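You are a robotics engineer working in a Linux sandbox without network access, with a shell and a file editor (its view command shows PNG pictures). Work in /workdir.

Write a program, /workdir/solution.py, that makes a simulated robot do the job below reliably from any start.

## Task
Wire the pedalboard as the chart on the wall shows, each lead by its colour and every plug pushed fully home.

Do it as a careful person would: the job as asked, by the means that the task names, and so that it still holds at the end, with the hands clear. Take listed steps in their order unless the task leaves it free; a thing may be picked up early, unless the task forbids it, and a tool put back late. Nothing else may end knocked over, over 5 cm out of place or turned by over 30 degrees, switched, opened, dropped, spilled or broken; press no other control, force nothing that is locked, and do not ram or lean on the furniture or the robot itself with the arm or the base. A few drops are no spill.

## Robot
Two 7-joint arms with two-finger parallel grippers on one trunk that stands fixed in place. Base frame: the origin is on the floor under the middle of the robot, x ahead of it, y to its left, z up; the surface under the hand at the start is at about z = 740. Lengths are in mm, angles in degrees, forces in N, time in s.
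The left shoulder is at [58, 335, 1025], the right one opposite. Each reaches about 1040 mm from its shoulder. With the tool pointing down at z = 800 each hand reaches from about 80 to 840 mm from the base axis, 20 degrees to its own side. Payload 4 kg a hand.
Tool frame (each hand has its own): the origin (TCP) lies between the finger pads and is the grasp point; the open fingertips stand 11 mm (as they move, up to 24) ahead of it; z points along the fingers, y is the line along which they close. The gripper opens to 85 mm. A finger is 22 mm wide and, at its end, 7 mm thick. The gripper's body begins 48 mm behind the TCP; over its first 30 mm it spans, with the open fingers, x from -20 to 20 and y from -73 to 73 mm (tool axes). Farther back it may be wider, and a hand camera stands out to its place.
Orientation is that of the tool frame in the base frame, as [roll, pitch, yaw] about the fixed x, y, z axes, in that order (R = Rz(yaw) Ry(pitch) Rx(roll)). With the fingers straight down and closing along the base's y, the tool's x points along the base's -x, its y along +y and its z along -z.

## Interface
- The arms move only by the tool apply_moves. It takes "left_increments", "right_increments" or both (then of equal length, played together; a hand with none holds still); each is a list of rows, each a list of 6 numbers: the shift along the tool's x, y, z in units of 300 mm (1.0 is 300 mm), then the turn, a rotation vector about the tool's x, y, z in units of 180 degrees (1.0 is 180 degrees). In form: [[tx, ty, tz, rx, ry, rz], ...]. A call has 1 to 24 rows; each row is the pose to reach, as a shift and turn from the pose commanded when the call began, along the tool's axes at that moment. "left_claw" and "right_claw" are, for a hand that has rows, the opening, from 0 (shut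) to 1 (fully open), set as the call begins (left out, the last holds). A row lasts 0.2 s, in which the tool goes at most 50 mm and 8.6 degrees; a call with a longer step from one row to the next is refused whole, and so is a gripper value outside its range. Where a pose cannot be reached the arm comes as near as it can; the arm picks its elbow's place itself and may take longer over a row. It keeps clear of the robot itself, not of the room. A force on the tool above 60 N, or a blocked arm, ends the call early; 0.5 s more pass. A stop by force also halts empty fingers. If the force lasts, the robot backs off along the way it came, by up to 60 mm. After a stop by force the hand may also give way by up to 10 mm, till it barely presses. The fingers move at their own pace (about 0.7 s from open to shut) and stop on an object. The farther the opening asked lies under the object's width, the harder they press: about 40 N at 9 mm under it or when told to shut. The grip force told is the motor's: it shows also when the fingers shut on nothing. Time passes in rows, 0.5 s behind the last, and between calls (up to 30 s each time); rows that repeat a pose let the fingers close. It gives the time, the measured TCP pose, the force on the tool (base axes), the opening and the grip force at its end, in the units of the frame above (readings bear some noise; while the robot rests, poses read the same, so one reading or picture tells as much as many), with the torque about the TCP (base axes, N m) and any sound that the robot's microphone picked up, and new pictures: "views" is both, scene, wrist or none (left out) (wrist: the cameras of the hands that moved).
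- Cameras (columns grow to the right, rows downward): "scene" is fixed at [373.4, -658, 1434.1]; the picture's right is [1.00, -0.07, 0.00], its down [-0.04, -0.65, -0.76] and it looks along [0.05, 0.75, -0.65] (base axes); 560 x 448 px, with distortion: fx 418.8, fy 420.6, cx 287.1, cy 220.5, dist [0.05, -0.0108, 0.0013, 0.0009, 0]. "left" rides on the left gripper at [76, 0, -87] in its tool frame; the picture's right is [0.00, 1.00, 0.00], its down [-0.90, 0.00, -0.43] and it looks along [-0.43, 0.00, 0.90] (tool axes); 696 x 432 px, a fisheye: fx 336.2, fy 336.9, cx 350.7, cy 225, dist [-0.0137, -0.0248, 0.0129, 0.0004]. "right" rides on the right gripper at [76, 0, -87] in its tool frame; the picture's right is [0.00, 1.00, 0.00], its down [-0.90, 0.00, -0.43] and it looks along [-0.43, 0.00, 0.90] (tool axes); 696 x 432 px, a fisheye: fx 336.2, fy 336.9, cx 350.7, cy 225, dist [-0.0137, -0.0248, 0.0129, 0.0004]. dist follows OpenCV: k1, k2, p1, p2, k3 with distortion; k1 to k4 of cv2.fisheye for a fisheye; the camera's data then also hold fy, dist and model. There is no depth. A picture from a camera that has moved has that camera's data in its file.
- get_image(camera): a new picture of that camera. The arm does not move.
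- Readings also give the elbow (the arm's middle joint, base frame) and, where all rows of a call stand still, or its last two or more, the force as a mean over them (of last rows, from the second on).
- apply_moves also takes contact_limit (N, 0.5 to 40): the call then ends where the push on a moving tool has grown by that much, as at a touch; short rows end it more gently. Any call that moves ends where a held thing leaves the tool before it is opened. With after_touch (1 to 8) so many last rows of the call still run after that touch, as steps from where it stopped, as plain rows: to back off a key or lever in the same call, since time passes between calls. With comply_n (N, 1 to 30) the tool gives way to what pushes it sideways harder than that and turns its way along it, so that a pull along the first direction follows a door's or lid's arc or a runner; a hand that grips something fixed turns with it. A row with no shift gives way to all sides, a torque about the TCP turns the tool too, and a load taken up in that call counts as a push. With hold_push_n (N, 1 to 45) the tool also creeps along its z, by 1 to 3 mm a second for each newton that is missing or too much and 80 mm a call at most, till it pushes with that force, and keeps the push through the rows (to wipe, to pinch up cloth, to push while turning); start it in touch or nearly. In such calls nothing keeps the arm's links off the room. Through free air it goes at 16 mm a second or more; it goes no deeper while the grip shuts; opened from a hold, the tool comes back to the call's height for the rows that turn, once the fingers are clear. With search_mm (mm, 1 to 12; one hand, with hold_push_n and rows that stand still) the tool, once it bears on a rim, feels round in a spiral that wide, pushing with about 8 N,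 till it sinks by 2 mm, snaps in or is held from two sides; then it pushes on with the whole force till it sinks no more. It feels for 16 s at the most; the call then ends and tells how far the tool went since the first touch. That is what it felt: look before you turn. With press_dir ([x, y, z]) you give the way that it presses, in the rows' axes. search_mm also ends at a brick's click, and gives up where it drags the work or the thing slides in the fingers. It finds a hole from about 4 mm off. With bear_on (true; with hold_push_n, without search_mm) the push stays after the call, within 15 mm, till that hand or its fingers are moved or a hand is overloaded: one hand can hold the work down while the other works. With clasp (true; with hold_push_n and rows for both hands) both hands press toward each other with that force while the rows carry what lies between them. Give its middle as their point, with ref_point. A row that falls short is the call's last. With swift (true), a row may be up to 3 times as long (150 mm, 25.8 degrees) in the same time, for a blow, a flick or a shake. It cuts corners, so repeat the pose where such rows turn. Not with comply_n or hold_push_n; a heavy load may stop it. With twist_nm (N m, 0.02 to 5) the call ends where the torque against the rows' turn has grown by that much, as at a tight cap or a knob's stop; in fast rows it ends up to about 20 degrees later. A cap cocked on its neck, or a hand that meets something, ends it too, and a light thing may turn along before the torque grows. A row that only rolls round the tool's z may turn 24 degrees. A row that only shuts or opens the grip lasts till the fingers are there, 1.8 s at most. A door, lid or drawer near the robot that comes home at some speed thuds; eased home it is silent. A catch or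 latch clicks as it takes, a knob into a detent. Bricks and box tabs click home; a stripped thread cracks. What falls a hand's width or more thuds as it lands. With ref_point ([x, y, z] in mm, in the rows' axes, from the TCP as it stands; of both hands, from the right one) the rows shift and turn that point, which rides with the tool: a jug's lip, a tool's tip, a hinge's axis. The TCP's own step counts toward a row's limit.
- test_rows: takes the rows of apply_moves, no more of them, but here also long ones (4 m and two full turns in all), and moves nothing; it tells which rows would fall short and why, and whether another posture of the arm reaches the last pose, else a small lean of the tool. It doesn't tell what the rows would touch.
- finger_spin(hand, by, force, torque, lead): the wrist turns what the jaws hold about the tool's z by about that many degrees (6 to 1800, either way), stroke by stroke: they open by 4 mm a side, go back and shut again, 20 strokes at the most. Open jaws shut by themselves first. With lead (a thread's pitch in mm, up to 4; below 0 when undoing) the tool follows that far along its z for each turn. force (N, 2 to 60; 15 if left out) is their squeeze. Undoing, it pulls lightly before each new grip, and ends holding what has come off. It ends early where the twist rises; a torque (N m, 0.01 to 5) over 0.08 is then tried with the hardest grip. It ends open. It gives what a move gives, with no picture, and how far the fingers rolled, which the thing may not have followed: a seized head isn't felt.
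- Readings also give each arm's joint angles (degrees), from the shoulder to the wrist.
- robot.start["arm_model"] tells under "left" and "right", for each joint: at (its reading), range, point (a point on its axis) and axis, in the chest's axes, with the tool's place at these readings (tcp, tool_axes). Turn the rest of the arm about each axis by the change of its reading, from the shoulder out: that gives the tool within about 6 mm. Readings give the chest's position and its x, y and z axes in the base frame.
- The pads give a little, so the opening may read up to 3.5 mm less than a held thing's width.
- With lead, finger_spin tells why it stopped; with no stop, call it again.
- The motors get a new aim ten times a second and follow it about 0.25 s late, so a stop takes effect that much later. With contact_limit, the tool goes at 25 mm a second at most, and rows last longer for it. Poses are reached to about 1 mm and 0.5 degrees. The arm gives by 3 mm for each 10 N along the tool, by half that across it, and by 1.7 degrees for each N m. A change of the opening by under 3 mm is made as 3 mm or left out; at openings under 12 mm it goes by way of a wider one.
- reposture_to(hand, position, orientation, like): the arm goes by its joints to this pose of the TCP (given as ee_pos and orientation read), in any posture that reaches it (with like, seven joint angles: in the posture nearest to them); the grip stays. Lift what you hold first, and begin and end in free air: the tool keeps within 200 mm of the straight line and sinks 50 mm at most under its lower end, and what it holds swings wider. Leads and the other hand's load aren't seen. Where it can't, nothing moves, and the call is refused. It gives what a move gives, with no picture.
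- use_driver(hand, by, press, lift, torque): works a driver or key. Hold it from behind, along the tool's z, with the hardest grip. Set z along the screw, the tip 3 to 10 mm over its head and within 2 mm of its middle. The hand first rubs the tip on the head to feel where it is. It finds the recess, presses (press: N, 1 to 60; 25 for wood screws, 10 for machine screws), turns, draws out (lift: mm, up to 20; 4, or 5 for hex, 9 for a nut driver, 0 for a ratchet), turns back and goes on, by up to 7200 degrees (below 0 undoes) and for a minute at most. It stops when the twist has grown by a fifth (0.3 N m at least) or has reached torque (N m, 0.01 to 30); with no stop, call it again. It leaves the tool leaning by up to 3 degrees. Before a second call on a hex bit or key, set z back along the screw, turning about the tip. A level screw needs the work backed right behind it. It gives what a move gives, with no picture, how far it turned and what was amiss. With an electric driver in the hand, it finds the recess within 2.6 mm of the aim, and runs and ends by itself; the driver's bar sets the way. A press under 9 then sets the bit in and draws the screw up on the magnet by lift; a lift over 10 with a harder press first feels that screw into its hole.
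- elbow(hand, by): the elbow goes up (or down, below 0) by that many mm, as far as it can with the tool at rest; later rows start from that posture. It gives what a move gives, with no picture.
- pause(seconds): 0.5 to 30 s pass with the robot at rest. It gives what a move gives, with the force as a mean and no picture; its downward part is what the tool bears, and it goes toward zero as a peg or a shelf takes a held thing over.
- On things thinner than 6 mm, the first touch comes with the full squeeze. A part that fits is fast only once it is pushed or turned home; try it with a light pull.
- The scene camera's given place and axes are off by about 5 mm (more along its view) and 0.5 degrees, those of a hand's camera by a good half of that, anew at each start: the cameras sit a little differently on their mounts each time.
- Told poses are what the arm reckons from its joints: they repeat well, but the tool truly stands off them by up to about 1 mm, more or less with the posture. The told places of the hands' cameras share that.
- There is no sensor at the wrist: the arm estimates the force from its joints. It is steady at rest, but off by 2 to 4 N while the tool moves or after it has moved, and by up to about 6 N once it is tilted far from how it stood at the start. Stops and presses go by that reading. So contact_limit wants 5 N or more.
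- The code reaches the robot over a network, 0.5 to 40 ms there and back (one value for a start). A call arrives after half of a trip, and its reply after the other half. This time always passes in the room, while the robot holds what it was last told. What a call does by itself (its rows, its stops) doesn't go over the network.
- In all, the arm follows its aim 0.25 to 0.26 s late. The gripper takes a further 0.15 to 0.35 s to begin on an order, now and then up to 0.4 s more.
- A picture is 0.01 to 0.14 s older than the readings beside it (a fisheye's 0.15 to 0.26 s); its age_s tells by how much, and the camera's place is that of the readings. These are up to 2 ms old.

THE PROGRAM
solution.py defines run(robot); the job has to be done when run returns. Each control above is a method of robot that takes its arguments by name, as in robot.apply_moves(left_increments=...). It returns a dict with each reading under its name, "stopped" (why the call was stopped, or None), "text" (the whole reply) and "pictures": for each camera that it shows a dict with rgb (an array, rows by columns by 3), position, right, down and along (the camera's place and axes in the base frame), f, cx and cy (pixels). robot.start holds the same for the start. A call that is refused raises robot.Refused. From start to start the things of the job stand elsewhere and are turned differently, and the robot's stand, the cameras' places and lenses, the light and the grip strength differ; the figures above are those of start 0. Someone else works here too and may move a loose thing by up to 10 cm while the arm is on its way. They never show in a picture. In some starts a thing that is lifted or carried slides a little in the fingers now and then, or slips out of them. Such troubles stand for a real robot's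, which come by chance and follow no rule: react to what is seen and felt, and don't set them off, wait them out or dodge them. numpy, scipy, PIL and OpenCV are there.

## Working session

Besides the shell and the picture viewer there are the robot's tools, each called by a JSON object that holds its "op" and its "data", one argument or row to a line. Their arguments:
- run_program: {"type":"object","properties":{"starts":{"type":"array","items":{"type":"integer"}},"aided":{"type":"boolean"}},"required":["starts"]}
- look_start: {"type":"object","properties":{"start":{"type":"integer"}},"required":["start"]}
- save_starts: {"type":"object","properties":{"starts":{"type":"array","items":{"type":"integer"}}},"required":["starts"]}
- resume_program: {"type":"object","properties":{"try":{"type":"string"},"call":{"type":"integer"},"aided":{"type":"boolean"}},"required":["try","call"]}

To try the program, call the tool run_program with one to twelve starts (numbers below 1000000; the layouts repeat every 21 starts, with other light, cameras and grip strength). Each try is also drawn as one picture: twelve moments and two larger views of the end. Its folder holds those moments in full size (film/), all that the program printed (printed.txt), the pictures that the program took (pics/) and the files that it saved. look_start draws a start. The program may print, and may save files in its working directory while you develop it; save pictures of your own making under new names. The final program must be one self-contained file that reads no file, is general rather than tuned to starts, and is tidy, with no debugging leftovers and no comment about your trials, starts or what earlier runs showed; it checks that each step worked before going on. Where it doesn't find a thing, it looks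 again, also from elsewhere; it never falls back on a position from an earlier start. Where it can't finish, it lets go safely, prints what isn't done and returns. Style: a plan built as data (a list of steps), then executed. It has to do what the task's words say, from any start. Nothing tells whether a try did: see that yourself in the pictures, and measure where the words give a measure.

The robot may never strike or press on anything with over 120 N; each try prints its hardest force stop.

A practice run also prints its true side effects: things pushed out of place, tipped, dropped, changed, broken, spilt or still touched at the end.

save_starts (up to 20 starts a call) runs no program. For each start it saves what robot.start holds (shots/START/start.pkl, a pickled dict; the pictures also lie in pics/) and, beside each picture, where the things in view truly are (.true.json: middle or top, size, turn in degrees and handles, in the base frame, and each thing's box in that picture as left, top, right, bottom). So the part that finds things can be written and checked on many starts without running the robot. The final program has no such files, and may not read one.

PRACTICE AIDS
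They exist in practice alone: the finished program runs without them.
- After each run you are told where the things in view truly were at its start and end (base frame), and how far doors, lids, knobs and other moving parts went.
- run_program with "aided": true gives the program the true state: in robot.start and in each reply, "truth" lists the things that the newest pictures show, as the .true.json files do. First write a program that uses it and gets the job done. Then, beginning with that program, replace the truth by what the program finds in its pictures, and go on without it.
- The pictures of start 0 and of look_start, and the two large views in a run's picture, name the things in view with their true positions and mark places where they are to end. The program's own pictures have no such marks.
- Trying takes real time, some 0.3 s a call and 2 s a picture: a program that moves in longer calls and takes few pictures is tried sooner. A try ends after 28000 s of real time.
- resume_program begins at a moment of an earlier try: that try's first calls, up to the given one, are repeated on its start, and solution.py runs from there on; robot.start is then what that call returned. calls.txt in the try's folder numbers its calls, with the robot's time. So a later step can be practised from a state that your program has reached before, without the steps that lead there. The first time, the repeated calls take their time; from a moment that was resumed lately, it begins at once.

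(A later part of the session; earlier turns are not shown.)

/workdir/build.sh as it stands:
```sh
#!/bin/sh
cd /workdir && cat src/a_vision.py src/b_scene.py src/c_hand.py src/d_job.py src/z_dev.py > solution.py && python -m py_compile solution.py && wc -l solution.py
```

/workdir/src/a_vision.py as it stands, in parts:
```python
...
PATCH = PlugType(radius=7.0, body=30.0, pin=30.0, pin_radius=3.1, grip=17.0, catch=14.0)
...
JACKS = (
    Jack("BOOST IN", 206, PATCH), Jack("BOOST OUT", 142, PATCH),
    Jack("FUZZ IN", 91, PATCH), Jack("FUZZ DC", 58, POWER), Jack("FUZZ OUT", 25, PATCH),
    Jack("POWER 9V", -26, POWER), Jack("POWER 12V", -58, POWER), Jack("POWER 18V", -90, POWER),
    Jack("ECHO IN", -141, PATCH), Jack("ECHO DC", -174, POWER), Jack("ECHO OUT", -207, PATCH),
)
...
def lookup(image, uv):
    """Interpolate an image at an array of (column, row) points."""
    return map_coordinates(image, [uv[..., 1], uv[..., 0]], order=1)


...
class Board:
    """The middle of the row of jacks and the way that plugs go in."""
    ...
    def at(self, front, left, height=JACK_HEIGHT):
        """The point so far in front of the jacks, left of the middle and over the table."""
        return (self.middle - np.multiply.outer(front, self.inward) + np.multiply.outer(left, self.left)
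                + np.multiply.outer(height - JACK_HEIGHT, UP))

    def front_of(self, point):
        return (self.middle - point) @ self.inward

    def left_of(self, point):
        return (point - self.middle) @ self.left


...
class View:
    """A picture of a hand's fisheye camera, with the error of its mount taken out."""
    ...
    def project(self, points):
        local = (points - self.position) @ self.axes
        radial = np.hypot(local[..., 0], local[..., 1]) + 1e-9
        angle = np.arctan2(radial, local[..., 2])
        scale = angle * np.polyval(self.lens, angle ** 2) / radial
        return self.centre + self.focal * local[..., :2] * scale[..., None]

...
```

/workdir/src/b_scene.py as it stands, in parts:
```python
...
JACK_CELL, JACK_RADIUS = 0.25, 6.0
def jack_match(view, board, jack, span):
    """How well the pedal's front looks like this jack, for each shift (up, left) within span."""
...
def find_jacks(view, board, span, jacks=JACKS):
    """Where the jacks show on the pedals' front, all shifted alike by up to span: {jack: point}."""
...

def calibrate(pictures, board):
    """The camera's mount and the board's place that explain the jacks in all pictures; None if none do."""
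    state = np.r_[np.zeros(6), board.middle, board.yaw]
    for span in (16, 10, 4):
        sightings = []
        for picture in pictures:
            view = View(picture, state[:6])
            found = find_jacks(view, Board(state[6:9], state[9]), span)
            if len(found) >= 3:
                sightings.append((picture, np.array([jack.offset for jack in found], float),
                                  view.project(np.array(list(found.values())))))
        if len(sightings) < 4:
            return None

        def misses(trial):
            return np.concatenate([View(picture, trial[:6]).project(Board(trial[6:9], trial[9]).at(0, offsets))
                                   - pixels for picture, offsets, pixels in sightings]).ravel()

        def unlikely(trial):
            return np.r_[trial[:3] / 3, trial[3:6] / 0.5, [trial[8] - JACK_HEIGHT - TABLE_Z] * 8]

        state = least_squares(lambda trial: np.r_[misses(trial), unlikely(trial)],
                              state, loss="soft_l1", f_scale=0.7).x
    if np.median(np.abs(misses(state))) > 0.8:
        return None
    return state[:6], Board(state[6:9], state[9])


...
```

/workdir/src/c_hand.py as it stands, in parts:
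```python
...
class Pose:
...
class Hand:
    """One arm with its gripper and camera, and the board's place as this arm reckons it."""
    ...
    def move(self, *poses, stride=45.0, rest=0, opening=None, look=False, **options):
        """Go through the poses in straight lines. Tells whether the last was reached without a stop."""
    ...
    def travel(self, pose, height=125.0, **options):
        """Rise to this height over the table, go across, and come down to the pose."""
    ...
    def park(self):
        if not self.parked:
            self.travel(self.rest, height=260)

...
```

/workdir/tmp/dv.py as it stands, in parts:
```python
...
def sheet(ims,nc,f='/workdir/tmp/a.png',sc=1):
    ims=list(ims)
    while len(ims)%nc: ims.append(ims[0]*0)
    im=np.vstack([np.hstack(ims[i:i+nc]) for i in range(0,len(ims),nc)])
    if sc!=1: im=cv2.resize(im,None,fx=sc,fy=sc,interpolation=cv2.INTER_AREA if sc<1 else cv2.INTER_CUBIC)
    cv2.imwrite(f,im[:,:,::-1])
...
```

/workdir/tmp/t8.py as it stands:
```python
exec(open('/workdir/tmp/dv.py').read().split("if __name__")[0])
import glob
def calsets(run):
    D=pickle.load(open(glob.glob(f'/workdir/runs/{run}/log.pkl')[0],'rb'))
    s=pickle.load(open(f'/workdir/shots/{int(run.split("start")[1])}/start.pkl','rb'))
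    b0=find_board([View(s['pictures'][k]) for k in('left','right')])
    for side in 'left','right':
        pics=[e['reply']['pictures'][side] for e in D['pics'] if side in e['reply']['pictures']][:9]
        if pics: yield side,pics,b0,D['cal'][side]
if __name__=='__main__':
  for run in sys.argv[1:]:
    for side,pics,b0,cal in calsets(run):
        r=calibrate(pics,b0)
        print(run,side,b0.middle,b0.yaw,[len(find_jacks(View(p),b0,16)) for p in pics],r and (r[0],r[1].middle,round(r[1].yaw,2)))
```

```bash
cd /workdir && cat > tmp/t9.py <<'E'
exec(open("/workdir/tmp/t8.py").read().rsplit("if __name__",1)[0])
ims=[]
for run,k in (('013_start2',0),('013_start7',0),('013_start11',0),('013_start13',1)):
    side,pics,b0,cal=next(calsets(run)); v=View(pics[k])
    im=np.ascontiguousarray(v.picture['rgb'].copy())
    for j in JACKS: cv2.circle(im,v.project(b0.at(0,j.offset)).astype(int).tolist(),3,(0,255,0),1)
    ims.append(np.ascontiguousarray(im[::-1,::-1]))
    print(run,[round(float(jack_match(v,b0,j,16).max()),2) for j in JACKS])
sheet(ims,2)
E
python tmp/t9.py
```

```text
013_start2 [0.95, 0.96, 0.97, 0.44, 0.97, 0.58, 0.54, 0.47, 0.96, 0.33, 0.93]
013_start7 [0.44, 0.39, 0.7, 0.38, 0.98, 0.53, 0.4, 0.46, 0.97, 0.37, 0.96]
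013_start11 [0.62, 0.38, 0.58, 0.35, 0.57, 0.5, 0.57, 0.6, 0.96, 0.39, 0.97]
013_start13 [0.93, 0.95, 0.96, 0.4, 0.95, 0.32, 0.3, 0.3, 0.86, 0.32, 0.36]
```

View /workdir/tmp/a.png

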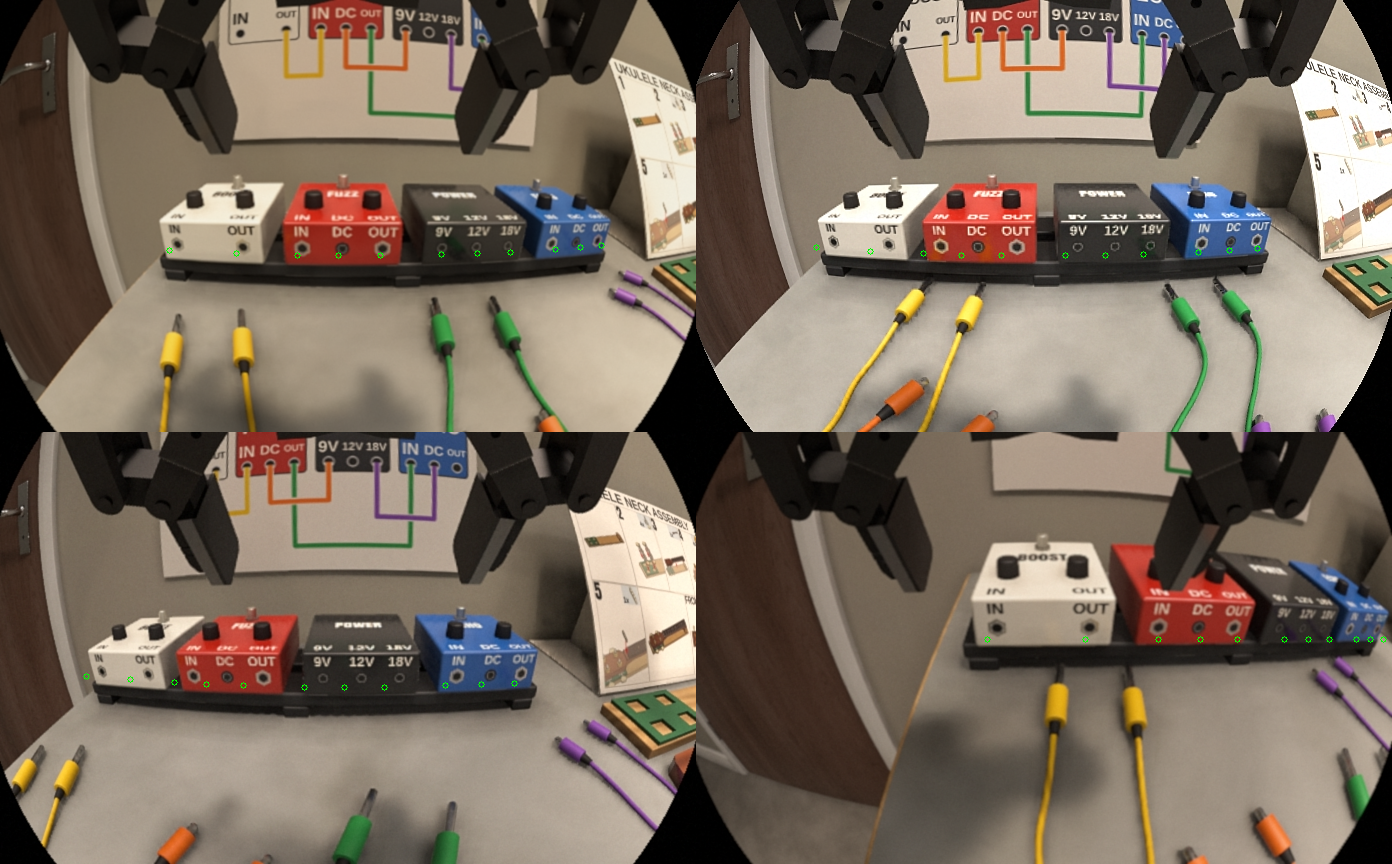

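```bash
cd /workdir && python - <<'E'
p='src/b_scene.py'; s=open(p).read()
s=s.replace('''def calibrate(pictures, board):
    """The camera's mount and the board's place that explain the jacks in all pictures; None if none do."""
    state = np.r_[np.zeros(6), board.middle, board.yaw]
    for span in (16, 10, 4):
''','''def place_board(views, board, span=32):
    """Shift the board on the table to where its big jacks suit the views best."""
    fronts, lefts = np.mgrid[-40.0:41, -40.0:41]
    score = np.zeros(fronts.shape)
    for view, jack in product(views, [jack for jack in JACKS if jack.takes is PATCH]):
        match = cv2.dilate(np.maximum(jack_match(view, board, jack, span), 0) ** 4, np.ones((25, 25)))
        sights = board.at(fronts, jack.offset + lefts) - view.position
        on_face = view.position + sights * (board.front_of(view.position) / (sights @ board.inward))[..., None]
        shifts = np.dstack([board.left_of(on_face) - jack.offset, on_face[..., 2] - board.middle[2]])
        score += lookup(match, (shifts + span) / JACK_CELL)
    best = cv2.GaussianBlur(score, (0, 0), 2).argmax()
    return Board(board.at(fronts.flat[best], lefts.flat[best]), board.yaw)


def calibrate(pictures, board):
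    """The camera's mount and the board's place that explain the jacks in all pictures; None if none do."""
    board = place_board([View(picture) for picture in pictures], board)
    state = np.r_[np.zeros(6), board.middle, board.yaw]
    for span in (10, 6, 4):
''')
open(p,'w').write(s)
p='tmp/t8.py'; s=open(p).read()
s=s.replace("r=calibrate(pics,b0)","t=time.time(); r=calibrate(pics,b0); t=time.time()-t; b1=place_board([View(p) for p in pics],b0)").replace("[len(find_jacks(View(p),b0,16)) for p in pics],r and (r[0],r[1].middle,round(r[1].yaw,2))","b1.middle[:2],r and ([len(find_jacks(View(p,r[0]),r[1],4)) for p in pics],r[0],r[1].middle,float(round(r[1].yaw,2))),round(t,1)").replace("b0.middle,b0.yaw","b0.middle[:2],b0.yaw")
open(p,'w').write(s)
E
python tmp/t8.py 013_start{1,2,7,11,13,3,8,12} | sed 's/array//g'
```

```text
013_start1 left [545.  20.] 0 [540.  18.] ([10, 10, 11, 9, 8, 8, 8, 8, 6], ([-1.81, -0.96, -0.44, -0.1 , -0.05, -0.11]), ([539.07,  15.86, 783.43]), 0.08) 2.6
013_start1 right [545.  20.] 0 [537.  18.] ([9, 9, 9, 6, 8, 7, 8, 7, 6], ([-2.35,  1.21,  5.58,  0.09,  0.13,  0.15]), ([539.43,  15.36, 783.46]), 0.12) 2.6
013_start2 left [529.  18.] 0 [540.  15.] ([8, 8, 10, 9, 6, 7, 7, 8, 6], ([ 0.57,  0.22, -0.11,  0.14, -0.05, -0.08]), ([539.21,  15.09, 783.54]), -0.04) 2.6
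013_start7 left [571.  78.] 0 [587.  67.] ([10, 10, 11, 10, 9, 8, 9, 7, 5], ([-0.2 ,  1.5 ,  1.83, -0.02,  0.03,  0.1 ]), ([589.33,  66.57, 783.5 ]), 0.06) 2.5
013_start11 left [527. 128.] 0 [540. 114.] ([9, 10, 11, 9, 9, 7, 7, 9, 5], ([ 0.6 , -1.83, -1.15, -0.18,  0.04,  0.26]), ([538.96, 114.34, 783.62]), 0.01) 2.7
013_start11 right [527. 128.] 0 [538. 114.] ([9, 10, 10, 7, 8, 9, 9, 8, 5], ([ 0.36,  1.34, -3.89, -0.11, -0.02,  0.04]), ([539.45, 114.81, 783.76]), 0.04) 2.6
013_start13 left [571. -32.] 0 [587. -37.] ([7, 6, 10, 8, 4, 5, 4, 7, 6], ([ 1.48,  1.33,  2.47, -0.28,  0.08,  0.28]), ([589.6 , -35.06, 783.56]), 0.11) 2.7
013_start3 left [547.  62.] 0 [541.  65.] ([10, 10, 11, 9, 8, 9, 8, 9, 6], ([-1.71, -1.42, -0.75, -0.11,  0.29,  0.19]), ([539.71,  64.49, 783.55]), 0.06) 2.8
013_start3 right [547.  62.] 0 [541.  61.] ([11, 11, 9, 8, 8, 9, 9, 8, 6], ([ 3.21, -2.17, -1.4 ,  0.03,  0.09,  0.11]), ([539.09,  64.88, 783.35]), -0.01) 2.9
013_start8 left [643.  70.] 0 [639.  68.] ([11, 11, 11, 10, 9, 9, 8, 9, 6], ([-2.78, -0.67, -0.25, -0.52,  0.05,  0.03]), ([639.77,  65.67, 783.54]), -0.01) 2.9
013_start8 right [643.  70.] 0 [637.  65.] ([11, 11, 9, 7, 8, 9, 8, 7, 6], ([ 0.33,  1.22,  2.72, -0.22,  0.04, -0.09]), ([639.88,  65.54, 783.57]), 0.03) 2.7
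013_start12 left [547.  16.] 0 [542.  19.] ([10, 9, 11, 9, 6, 7, 7, 7, 6], ([-3.72, -2.15,  3.94,  0.13, -0.18, -0.14]), ([539.55,  14.5 , 783.48]), 0.08) 2.6
013_start12 right [547.  16.] 0 [541.  14.] ([9, 9, 10, 7, 8, 7, 8, 7, 6], ([ 0.18, -1.3 , -2.18,  0.06,  0.06, -0.02]), ([539.22,  14.84, 783.53]), -0.01) 2.5
```

```bash
cd /workdir && cat > tmp/lg.sh <<'E'
#!/bin/sh
grep -v -E "  push|screws|score|truth|STEP (ready|find|cal|read|take)" runs/$1/log.txt | sed -e 's/STEP plug the//; s/ lead into//; s/ centre.*//; s/  */ /g; s/\. / /g; s/\.\]/]/g' | cut -c1-${2:-170}
E
chmod +x tmp/lg.sh; tmp/lg.sh 013_start12 | sed -n '1,200p' | tail -62
```

```text
[96 210s] gap ECHO IN -0.45
[96 210s] green FUZZ OUT
[98 215s] handles [0 0 0 0 0 0 0 0 0 0 0 0 0 0 0] direct True plug [483.3 -6.5 747 ] 23.44 spot [449.2 4.9 747 ]
[101 222s] took -0.13 13.6
[104 228s] lineup [ 1.7 17 0 ] -> [ 2 17.2 -0.5] aside 0.64
[119 253s] gap FUZZ OUT -0.13
[119 253s] orange POWER 9V
[121 258s] handles [0 0 0 0 0 0 0 0 0 0 0 0 0 0 0] direct True plug [426.8 45.5 746 ] -21.69 spot [429.5 44.3 746 ]
[124 265s] took -0.08 12.0
[127 272s] lineup [ 3.6 18 0 ] -> [ 2.6 18.5 0.5] aside 0.65
[138 290s] gap POWER 9V -0.57
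[138 290s] orange FUZZ DC
[140 295s] handles [0 0 0 0 0 0 0 0 0 0 0 0 0 0 0] direct True plug [450.2 101.9 746 ] 40.29 spot [449.4 99.4 746 ]
[143 302s] took 0.22 11.6
[146 309s] lineup [ 4.3 18 0 ] -> [ 3.8 18 1 ] aside 0.45
[157 326s] gap FUZZ DC -0.28
[157 326s] yellow BOOST OUT
[160 332s] handles [0 0 0 0 0 0 0 0 0 0 0 0 0 0 0] direct True plug [374.2 194.2 747 ] -11.22 spot [369.3 194.3 747 ]
[163 340s] took 0.22 14.0
[166 348s] lineup [ 2.4 17 0 ] -> [ 0.7 17.2 -0.5] aside 1.11
[181 370s] gap BOOST OUT -0.77
[181 370s] yellow FUZZ IN
[183 377s] handles [237 4 0 0 0 0 0 0 0 0 0 0 0 0 0] direct False plug [406.7 64.1 747 ] -56.33 spot [409.4 89.3 747 ]
[186 384s] took 0.22 6.0
[194 402s] handles [171 1 0 0 0 0 0 0 0 0 0 0 0 0 0] direct False plug [410.6 63.5 747 ] -45.98 spot [409.4 99.3 747 ]
[197 409s] took 0.42 7.2
[204 422s] handles [67 1 0 0 0 0 0 0 0 0 0 0 0 0 0] direct False plug [409.6 72.1 747 ] -46.82 spot [409.4 99.3 747 ]
[207 429s] took 0.42 6.8
[214 442s] handles [95 0 0 0 0 0 0 0 0 0 0 0 0 0 0] direct False plug [413.1 70.5 747 ] -48.96 spot [409.4 99.3 747 ]
[218 454s] took 0.32 7.2
[223 462s] SETBACK the yellow plug can't be laid clear
[225 465s] yellow FUZZ IN
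[228 474s] handles [62 0 0 0 0 0 0 0 0 0 0 0 0 0 0] direct False plug [409.5 72.7 747 ] -46.65 spot [409.4 99.3 747 ]
[231 481s] took 0.42 6.8
[238 494s] handles [135 1 0 0 0 0 0 0 0 0 0 0 0 0 0] direct False plug [414 67.2 747 ] -48.67 spot [409.4 99.3 747 ]
[242 506s] took 0.22 7.2
[250 524s] handles [99 0 0 0 0 0 0 0 0 0 0 0 0 0 0] direct False plug [411.6 69.9 747 ] -46.6 spot [409.4 99.3 747 ]
[253 531s] took 0.22 7.2
[260 544s] handles [95 0 0 0 0 0 0 0 0 0 0 0 0 0 0] direct False plug [409.3 69.4 747 ] -49.53 spot [409.4 99.3 747 ]
[264 556s] took 0.22 6.8
[269 564s] SETBACK the yellow plug can't be laid clear
[269 564s] yellow FUZZ IN
[272 574s] handles [101 0 0 0 0 0 0 0 0 0 0 0 0 0 0] direct False plug [413 69.7 747 ] -48.74 spot [409.4 99.3 747 ]
[276 586s] took 0.12 7.2
[284 604s] handles [104 0 0 0 0 0 0 0 0 0 0 0 0 0 0] direct False plug [409.4 68.8 747 ] -48.02 spot [409.4 99.3 747 ]
[288 616s] took 0.22 7.2
[296 634s] handles [60 0 0 0 0 0 0 0 0 0 0 0 0 0 0] direct False plug [411.2 72.7 747 ] -47.65 spot [409.4 99.3 747 ]
[300 645s] took 0.12 6.8
[308 663s] handles [117 0 0 0 0 0 0 0 0 0 0 0 0 0 0] direct False plug [413.9 68.9 747 ] -47.92 spot [409.4 99.3 747 ]
[312 675s] took 0.22 7.2
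[317 684s] SETBACK the yellow plug can't be laid clear
[317 684s] yellow FUZZ IN
[320 694s] handles [139 1 0 0 0 0 0 0 0 0 0 0 0 0 0] direct False plug [412.5 67.2 747 ] -48.35 spot [409.4 99.3 747 ]
[324 705s] took 0.22 7.2
[332 724s] handles [62 0 0 0 0 0 0 0 0 0 0 0 0 0 0] direct False plug [413.6 72.5 747 ] -50.2 spot [409.4 99.3 747 ]
[336 735s] took 0.22 7.2
[344 754s] handles [110 1 0 0 0 0 0 0 0 0 0 0 0 0 0] direct False plug [408.7 68.1 747 ] -49.53 spot [409.4 99.3 747 ]
[348 765s] took 0.32 7.2
[356 784s] handles [60 1 0 0 0 0 0 0 0 0 0 0 0 0 0] direct False plug [414.7 73 747 ] -49.35 spot [419.4 99.3 747 ]
[360 795s] took 0.22 7.2
[365 804s] SETBACK the yellow plug can't be laid clear
[365 804s] END real 854.62 {'left': (array([-3.7, -2.1, 3.9, 0.1, -0.2, -0.1]), array([539.5, 14.5, 783.5]), np.float64(0.08332373788812807)), 'right': (array([ 0.2, -1.3
```

```bash
cd /workdir && python tmp/dv.py 013_start12 182 183 194 204
```

```text
(no output)
```

View /workdir/tmp/a.png

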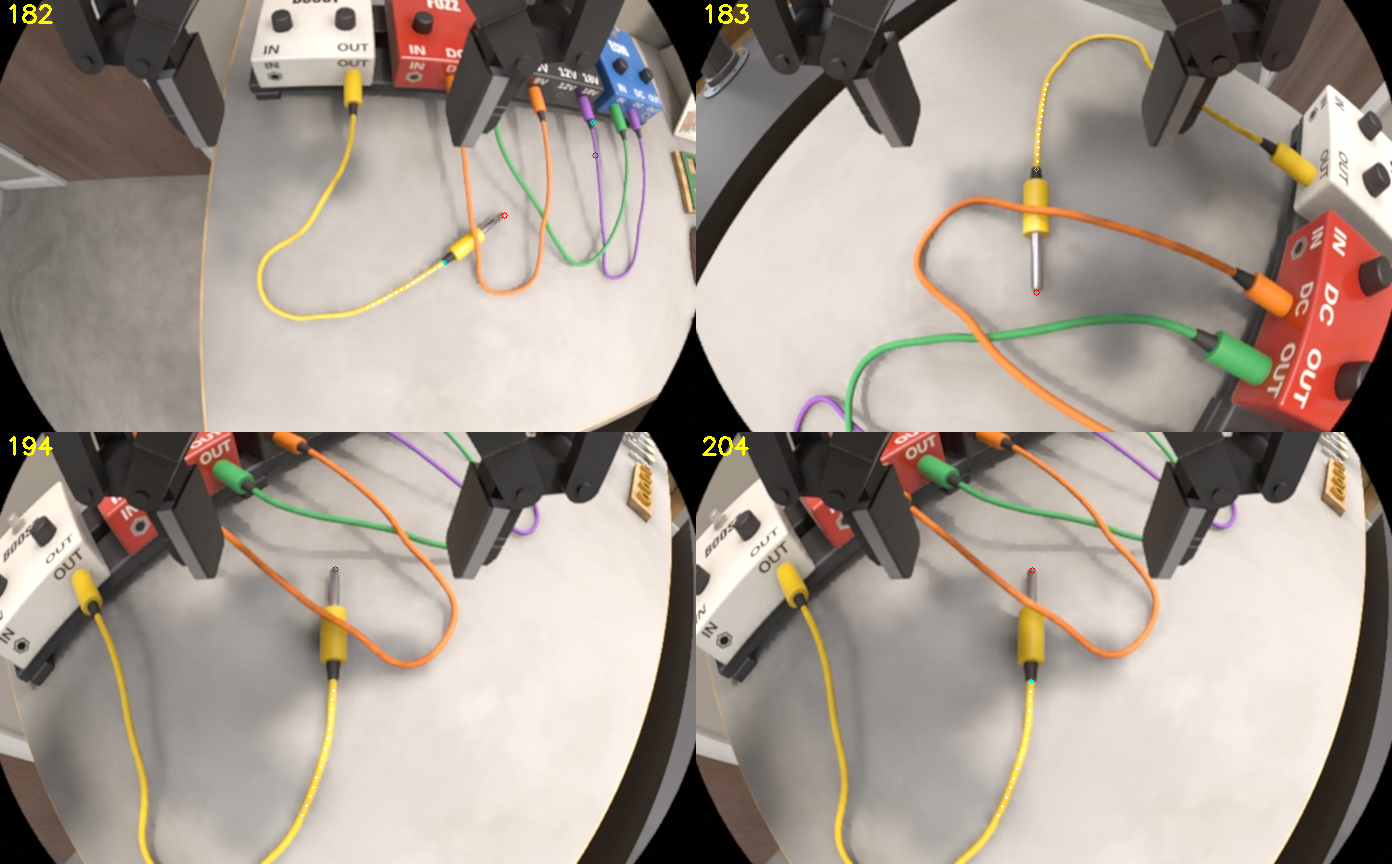

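```bash
cd /workdir && tmp/lg.sh 013_start9 150 | grep -v -E "^.{0,12}gap" | head -70
```

```text
[24 68s] purple POWER 18V
[27 76s] handles [0 0 0 0 0 0 0 0 0 0 0 0 0 0 0] direct True plug [ 404 -116.8 746.2] -18.84 spot [ 399.2 -115.5 746.2]
[30 83s] took -0.2 12.0
[33 91s] lineup [ 3.4 18 0 ] -> [ 1.7 18.5 0 ] aside 0.0
[44 108s] purple ECHO DC
[46 114s] handles [0 0 0 0 0 0 0 0 0 0 0 0 0 0 0] direct True plug [ 395.6 -182.6 746.2] -66.85 spot [ 399.3 -180.5 746.2]
[49 122s] took -0.2 11.6
[52 130s] lineup [ 4.3 18 0 ] -> [ 2.8 18.2 0 ] aside 0.0
[62 147s] green ECHO IN
[64 151s] handles [0 0 0 0 0 0 0 0 0 0 0 0 0 0 0] direct True plug [456.1 -28.7 747.2] -22.6 spot [449.1 -45.5 747.2]
[66 157s] !! stopped in row 17 (right hand): the force on the tool changed by as much as was asked; the commanded pose now lies on the row's line, as 
[67 159s] took 3.4 13.7
[74 171s] handles [0 0 0 0 0 0 0 0 0 0 0 0 0 0 0] direct True plug [446 -44.5 747.2] -23.95 spot [449.1 -45.5 747.2]
[77 178s] took -0.3 13.7
[80 185s] lineup [ 2 17 0] -> [ 1.7 17.8 0.5] aside 0.47
[95 207s] green FUZZ OUT
[97 212s] handles [500 0 0 0 0 0 0 0 0 0 6 39 96 165 241] direct False plug [517.4 4.6 747.2] -18.06 spot [449.1 -10.5 747.2]
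[100 219s] took -0.2 7.2
[108 237s] handles [ 0 5 33 87 158 246 323 368] direct True plug [448.6 -8.4 747.1] -0.62 spot [449.1 -30.5 747.2]
[111 244s] took 0.26 13.7
[114 252s] lineup [ 1 17 0] -> [ 0.7 17.2 -0.5] aside 0.36
[129 274s] orange POWER 9V
[131 279s] handles [134 158 184 213 238 245 240 235 218 212 213 229 236 217 202] direct False plug [423.1 51.4 746 ] 76.62 spot [449.2 -30.5 746 ]
[133 285s] !! stopped in row 16 (left hand): the force on the tool changed by as much as was asked; the commanded pose now lies on the row's line, as 
[134 286s] took 2.66 12.0
[142 302s] handles [ 0 0 0 0 0 13 34 136 198 222 246 247 214 88 64] direct True plug [449.5 -29.9 746.1] 16.6 spot [449.2 -35.5 746 ]
[145 310s] took 0.16 12.0
[148 316s] lineup [ 3.2 18 0 ] -> [ 3.2 18.2 1.5] aside -0.16
[159 333s] orange FUZZ DC
[161 338s] handles [134 99 82 79 82 90 106 130 141 143 140 137 134 135 139] direct False plug [379.6 67.2 746 ] 58.51 spot [439.2 -50.6 746 ]
[164 345s] took 0.66 3.6
[171 359s] handles [500 590 617 118 124 198 200 173 180 245 258 222 222 198 152] direct False plug [473 -52.5 746 ] -32.59 spot [449.3 -65.5 746 ]
[173 365s] !! stopped in row 17 (left hand): the force on the tool changed by as much as was asked; the commanded pose now lies on the row's line, as 
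[174 367s] took 4.56 3.2
[182 385s] handles [735 626 82 35 5 0 0 0 17 87 95 95 95 96 82] direct False plug [476.6 -92.5 746.2] -43.33 spot [449.1 -50.5 746.2]
[185 392s] took -0.1 2.9
[196 419s] handles [ 10 3 22 68 116 158 261 295 303 287 324 348 341 310 233] direct False plug [444 -57.7 746 ] -50.18 spot [359 59.4 746.2]
[199 426s] took 0.26 11.2
[204 434s] SETBACK the orange plug can't be laid clear
[206 436s] orange FUZZ DC
[207 440s] !! None thud
[211 453s] handles [ 35 238 220 180 126 120 112 109 115 137 162 172 153 129 118] direct False plug [456.8 67.2 746 ] 12.43 spot [408.9 154.5 746.2]
[214 460s] took 0.36 11.6
[220 469s] !! None thud
[221 472s] handles [278 37 27 16 3 0 0 0 0 0 0 0 0 0 0] direct False plug [417.2 121 746 ] 32.19 spot [388.8 144.3 746 ]
[224 479s] took 0.46 2.3
[231 492s] handles [0 0 0 0 0 0 0 0 0 0 0 0 0 0 0] direct True plug [340 151.9 746 ] 60.08 spot [358.9 124.3 746 ]
[233 498s] !! stopped in row 16 (left hand): the force on the tool changed by as much as was asked; the commanded pose now lies on the row's line, as 
[234 499s] took 0.16 11.6
[237 508s] lineup [ 3.2 18 0 ] -> [ 1.9 16.5 -7.5] aside 0.87
[248 525s] yellow FUZZ IN
[250 530s] handles [ 0 34 66 98 129 156 164 152 145 139 139 144] direct True plug [403.6 82.4 747.1] 57.29 spot [378.8 134.3 747 ]
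[253 538s] took 0.16 14.0
[256 546s] lineup [ 2.2 17 0 ] -> [ 2.2 17 0.5] aside 1.01
[272 568s] yellow BOOST OUT
[274 574s] handles [661 716 654 593 38 5 4 28 60 92 118 122 113 103 102] direct False plug [455.1 99.3 747 ] 73.79 spot [448.8 144.5 747 ]
[277 581s] took 0.36 2.3
[284 594s] handles [ 0 0 0 0 0 0 0 0 0 0 0 0 0 21 111] direct True plug [404.1 148.5 747.1] 60.58 spot [408.8 149.4 747 ]
[287 602s] took -0.04 14.0
[290 609s] lineup [ 2.3 17 0 ] -> [ 2.8 17.2 -1 ] aside 1.07
[310 645s] END real 815.57 {'left': (array([1 , 1.4, 1.6, 0 , 0 , 0.1]), array([539.1, 14.6, 783.5]), np.float64(0.1236243193887334)), 'right': (array
```

```bash
cd /workdir && python tmp/dv.py 013_start9 24 45 63 96 130 131 160 161 171 182 196 211
```

```text
(no output)
```

View /workdir/tmp/a.png

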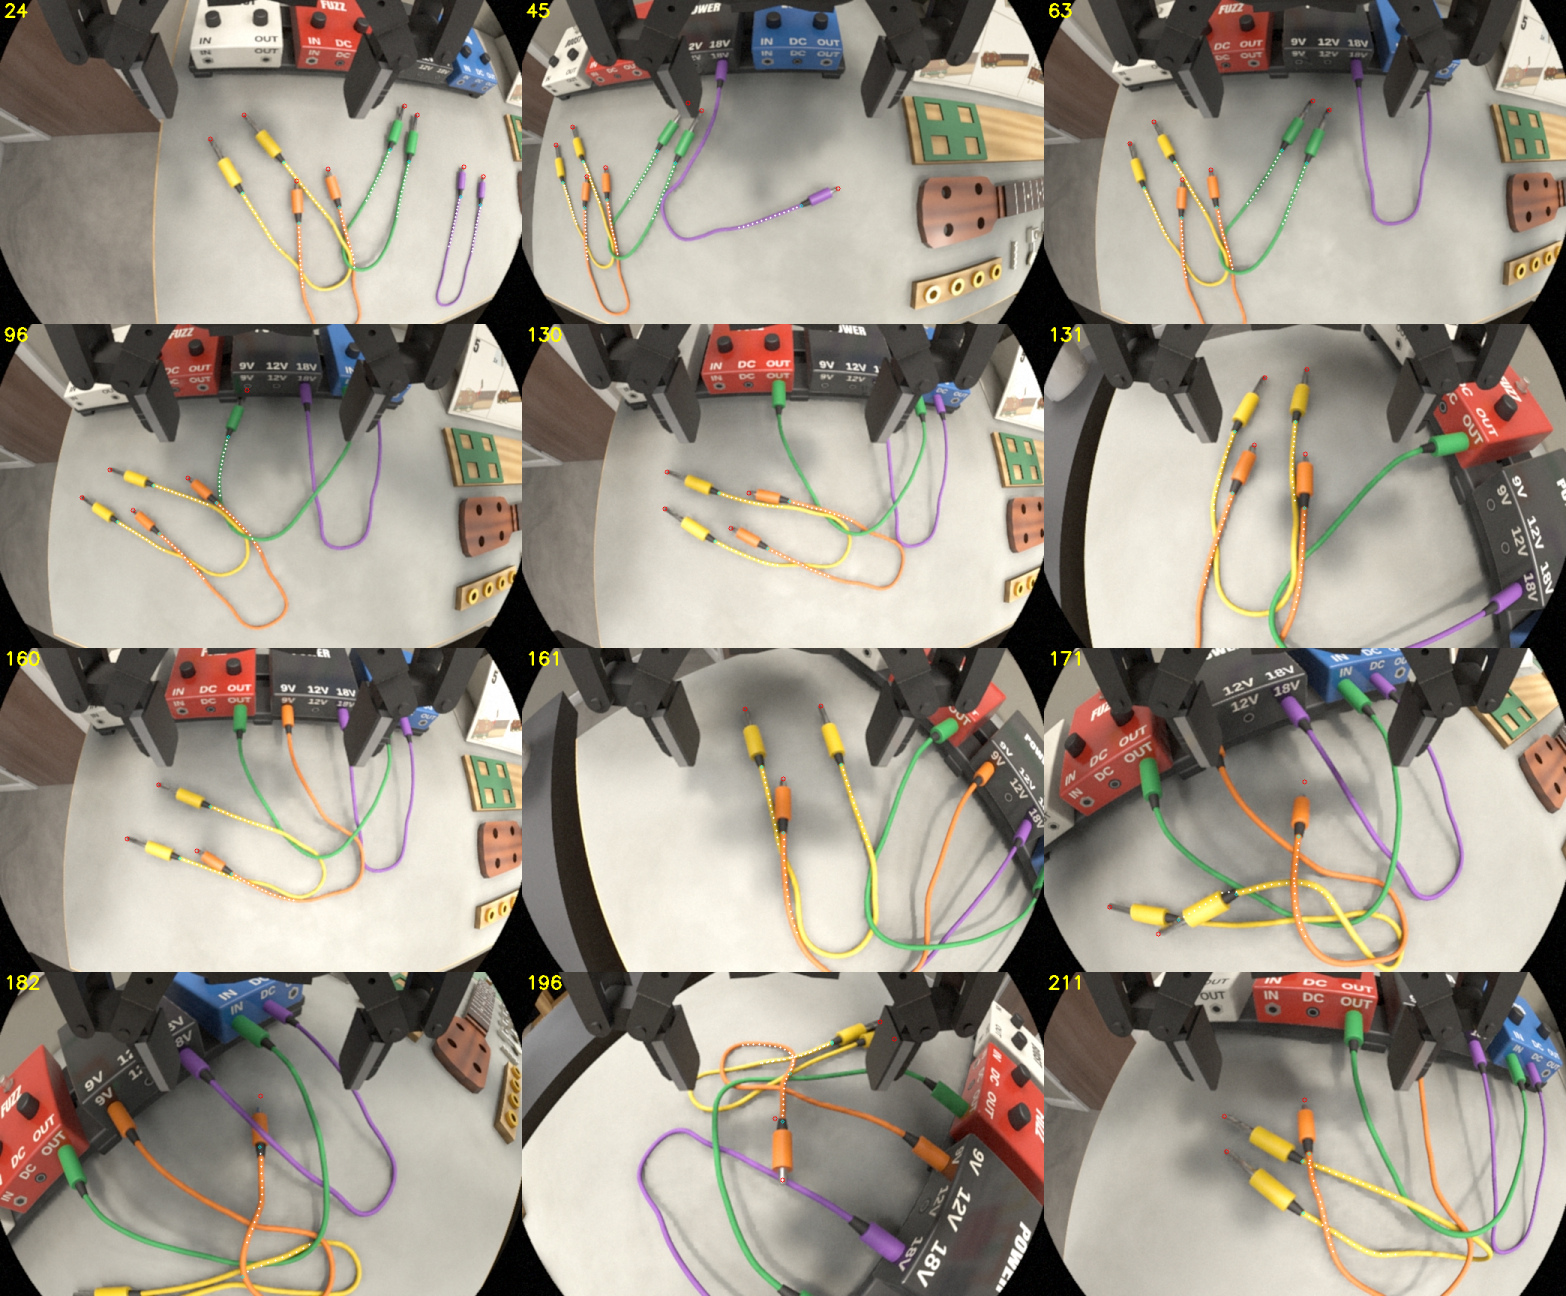

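```bash
cd /workdir && for s in 3 4 6 8 10 12; do echo "== $s"; tmp/lg.sh 013_start$s 150 | grep -E "False|SETB|!!|\?\?|took ([2-9]|[0-9][0-9])" | head -$([ $s = 12 ] && echo 3 || echo 20) | sed 's/: the force.*//'; done; for s in 3 4 6 8 9 10 12; do grep -c lineup runs/013_start$s/log.txt; done | tr '\n' ' '; cat runs/013_start*/log.txt | grep -E "screws|score" | awk '{print $3, $4}' | sort -k1,1 -k2,2n | awk '{a[$1]=a[$1]" "$2} END{for(k in a) print k, substr(a[k],1,80)}'; cat runs/013_start*/log.txt | grep -E " gap [A-Z]" | awk '{print $NF}' | sort -n | awk '{a[NR]=$1} END{print a[1],a[int(NR/2)],a[NR-1],a[NR]}'; grep -h -A12 unwound runs/013_start3/log.txt | head -14
```

```text
== 3
[98 229s] !! stopped in row 16 (right hand)
[118 272s] !! stopped in row 16 (left hand)
[137 309s] !! stopped in row 17 (left hand)
[156 345s] !! stopped in row 16 (left hand)
== 4
[64 150s] handles [500 500 500 0 0 0 0 0 0 0 0 0 0 1 2] direct False plug [493.3 -43.1 747.3] 13.43 spot [449.7 -49.6 747.2]
== 6
[27 76s] handles [ 91 126 123 122 122 119 119 121 127 125 104 81 57 32 8] direct False plug [ 393.5 -102.4 746.9] -4.45 spot [ 420 -116 746.9]
[75 171s] handles [660 155 154 154 152 151 149 144 141 140 137 133 132 130 131] direct False plug [487.1 -61.8 747.9] 13.79 spot [449.8 -50.9 747.9]
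[79 179s] !! None pop
[85 189s] handles [36 0 0 0 0 0 0 0 0 0 0 0 0 0 0] direct False plug [442.2 -54.4 747.9] 0.69 spot [389.9 -71.1 747.9]
[161 333s] handles [500 74 117 163 209 253 262 289 318 344 370 396 412 393 368] direct False plug [506.4 166.1 746 ] 17.72 spot [449.2 90.1 746 ]
[190 387s] handles [128 133 128 125 117 128 149 141 115 91 66 41 15 1 0] direct False plug [448.9 50.1 746.9] -15.65 spot [439.2 95.1 747 ]
[200 406s] handles [112 127 120 124 133 122 100 76 48 15 0 0 0 0 0] direct False plug [428.4 51 746.9] -22.03 spot [429.2 100.1 747 ]
[210 425s] handles [119 5 0 0 0 0 0 0 0 0 0 0 0 0 0] direct False plug [421.5 74.3 747 ] -22.98 spot [409.2 95.1 747 ]
[270 538s] handles [ 15 176 168 104 35 0 0 0 0 0 0 0 0 0 0] direct False plug [453.4 -80 746.9] 38.93 spot [449.8 -55.9 746.9]
== 8
[137 300s] handles [17 0 0 0 0 0 0 0 0 0 0 0 0 0 0] direct False plug [514.1 152.2 746.1] 46.16 spot [509.8 135.7 746 ]
[188 399s] handles [500 0 0 0 0 0 0 0 0 0 0 0 0 0 0] direct False plug [579.7 145.3 747.1] -13.43 spot [549.8 155.7 747 ]
== 10
[27 76s] handles [500 0 0 2 7 28 43 61 82 98 74 57 38 19 6] direct False plug [569.3 -70.5 745.9] -2.66 spot [ 499.8 -115.2 745.9]
== 12
[65 154s] handles [500 0 0 0 0 0 0 0 0 0 0 0 0 0 0] direct False plug [481.9 -46 747 ] -31.53 spot [449.2 -50.1 747 ]
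[183 377s] handles [237 4 0 0 0 0 0 0 0 0 0 0 0 0 0] direct False plug [406.7 64.1 747 ] -56.33 spot [409.4 89.3 747 ]
[194 402s] handles [171 1 0 0 0 0 0 0 0 0 0 0 0 0 0] direct False plug [410.6 63.5 747 ] -45.98 spot [409.4 99.3 747 ]
8 8 9 9 8 9 7 score  16.63 16.81 17.68 18.0 18.1 18.66 18.94 19.38 20.44 20.45 20.62 20.85 21.64 21.
screws  0.74 0.75 0.76 0.76 0.78 0.78 0.78 0.78 0.78 0.79 0.8 0.8 0.8 0.8 0.81 0.81 0.8
-1.79 -0.55 0.31 0.47
[2 18s] unwound time: 17.6
left_ee_pos: [400.1, 420.0, 999.8]
left_orientation: [-179.9, -0.2, -150.0]
left_ft_force: [1.2, -0.6, 0.2]
left_wrist_torque: [0.07, 0.01, -0.04]
left_grip_width: 85.3
left_grasp_force: 0.1
left_joint angles: [-41.8, 11.5, -31.8, 104.6, 6.4, 65.9, 157.9]
left_elbow: [116.2, 388.0, 1438.1]
right_ee_pos: [533.6, -103.7, 1002.0]
right_orientation: [179.9, 0.1, 180.0]
right_ft_force: [-0.1, -0.5, -1.0]
right_wrist_torque: [0.02, -0.05, 0.08]
```

```bash
cd /workdir && python tmp/dv.py 013_start6 24 27 45 74 75 85 160 161 189 190 200 270; tmp/lg.sh 013_start6 130 | grep -v handles | sed -n '1,60p' | cut -c1-90 | paste - - | cut -c1-190
```

```text
[24 68s] purple POWER 18V	[30 84s] took 0.23 3.1
[40 102s] took 0.13 12.0	[43 110s] lineup [ 3.2 18 0 ] -> [ 2.7 19.2 -1 ] aside 0.38
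[54 127s] gap POWER 18V -0.22	[54 127s] purple ECHO DC
[59 140s] took 0.23 11.5	[62 148s] lineup [ 3.5 18 0 ] -> [ 3.5 18.8 0.5] aside 0.67
[73 166s] gap ECHO DC 0.26	[73 166s] green ECHO IN
[78 177s] took 0.43 3.1	[79 179s] !! None pop
[88 196s] took 0.43 6.4	[98 214s] took -0.07 14.0
[101 222s] lineup [ 1.8 17 0 ] -> [ 2.5 17.2 0.5] aside 0.84	[116 244s] gap ECHO IN 0.47
[116 244s] green FUZZ OUT	[122 262s] took -0.26 14.0
[125 270s] lineup [ 1.7 17 0 ] -> [ 1.5 17.5 3 ] aside -0.66	[140 292s] gap FUZZ OUT -0.26
[140 292s] orange POWER 9V	[145 304s] took 0.04 12.0
[148 312s] lineup [ 3.3 18 0 ] -> [ 3.8 18.5 0.5] aside -0.38	[159 329s] gap POWER 9V -0.2
[159 329s] orange FUZZ DC	[164 340s] took 0.14 6.7
[174 358s] took 0.04 11.5	[177 365s] lineup [ 3 18 0] -> [ 2.5 18.5 1 ] aside -0.32
[188 382s] gap FUZZ DC -0.55	[188 382s] yellow FUZZ IN
[193 394s] took -0.06 2.5	[203 413s] took 0.04 2.5
[213 432s] took 0.04 6.4	[223 450s] took -0.16 13.7
[226 457s] lineup [ 1.9 17 0 ] -> [ 1.6 17.2 0 ] aside -0.45	[241 479s] gap FUZZ IN -0.93
[241 479s] yellow BOOST OUT	[246 491s] took -0.06 14.0
[249 499s] lineup [ 1.9 17 0 ] -> [ 2.1 17.2 1 ] aside -0.24	[264 521s] gap BOOST OUT -0.76
[265 523s] gap BOOST OUT -0.78	[265 523s] gap FUZZ IN -0.83
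[265 523s] gap FUZZ DC -0.69	[265 523s] gap FUZZ OUT -0.51
[267 531s] gap POWER 9V 0.08	[267 531s] gap POWER 18V None
[267 531s] gap ECHO IN 0.28	[267 531s] gap ECHO DC 0.21
[267 531s] purple POWER 18V	[268 532s] gap POWER 18V None
[273 544s] took 0.23 11.5	[283 563s] took -0.07 11.5
[286 571s] lineup [ 3.7 18 0 ] -> [ 3.9 17.8 1.5] aside 1.09	[297 588s] gap POWER 18V 0.2
[299 596s] gap BOOST OUT -0.86	[299 596s] gap FUZZ IN -0.88
[299 596s] gap FUZZ DC -0.79	[299 596s] gap FUZZ OUT -0.56
[301 602s] gap POWER 9V 0.12	[301 602s] gap POWER 18V -0.01
```

View /workdir/tmp/a.png

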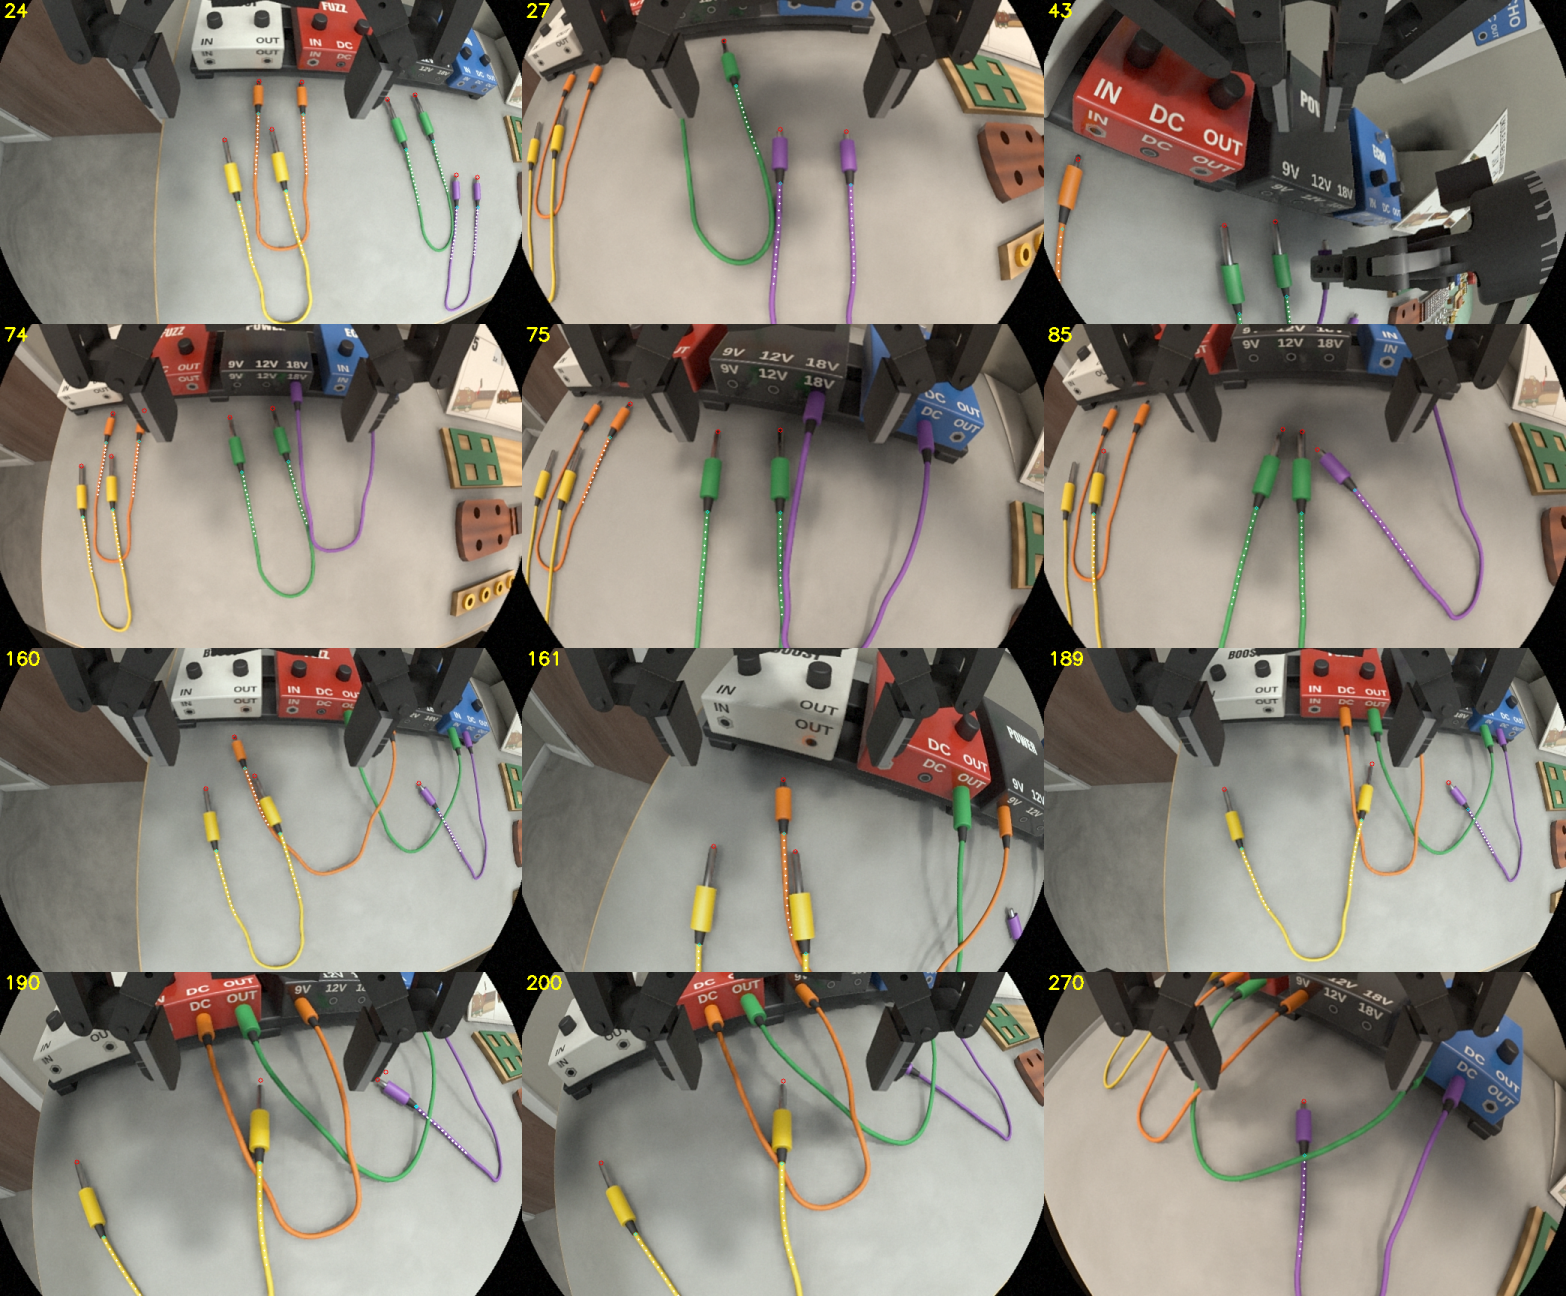

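```bash
cd /workdir && cat src/a_vision.py src/b_scene.py src/c_hand.py > solution.py && cat >> solution.py <<'E'

def trace(*a): pass
def run(robot):
    f=open("log.txt","w")
    hs=[Hand(robot,"left"),Hand(robot,"right")]
    for h in hs: h.board=Board(np.array([540,15,783.5]),0.)
    hs[1].park(); h=hs[0]; first=True
    for x,y in ((400,330),(400,150),(400,-100),(520,250),(520,0)):
        h.travel(Pose(np.array([x,y,850.])))
        j0=h.reading["left_joint angles"]; out=[]
        r=robot.test_rows(left_increments=[[0,0,0,0,0,a/180] for a in range(8,130,8)])
        if first: print({k:v for k,v in r.items()},file=f); first=False
        else: print(r["text"][:200],file=f)
        for yaw in range(-20,-130,-15):
            ok=h.move(Pose(np.array([x,y,850.]),yaw))
            out.append((yaw,h.reading["left_joint angles"][6],[round(v) for v in h.reading["left_elbow"]]))
            if not ok: print(h.reading["text"].split("chest axes")[-1][-420:] if x==400 and y==330 else "", file=f); break
        print(x,y,j0,out,file=f)
        h.move(Pose(np.array([x,y,850.]),0)); print(" back",h.reading["left_joint angles"],file=f,flush=True)
E
```

```text
(no output)
```

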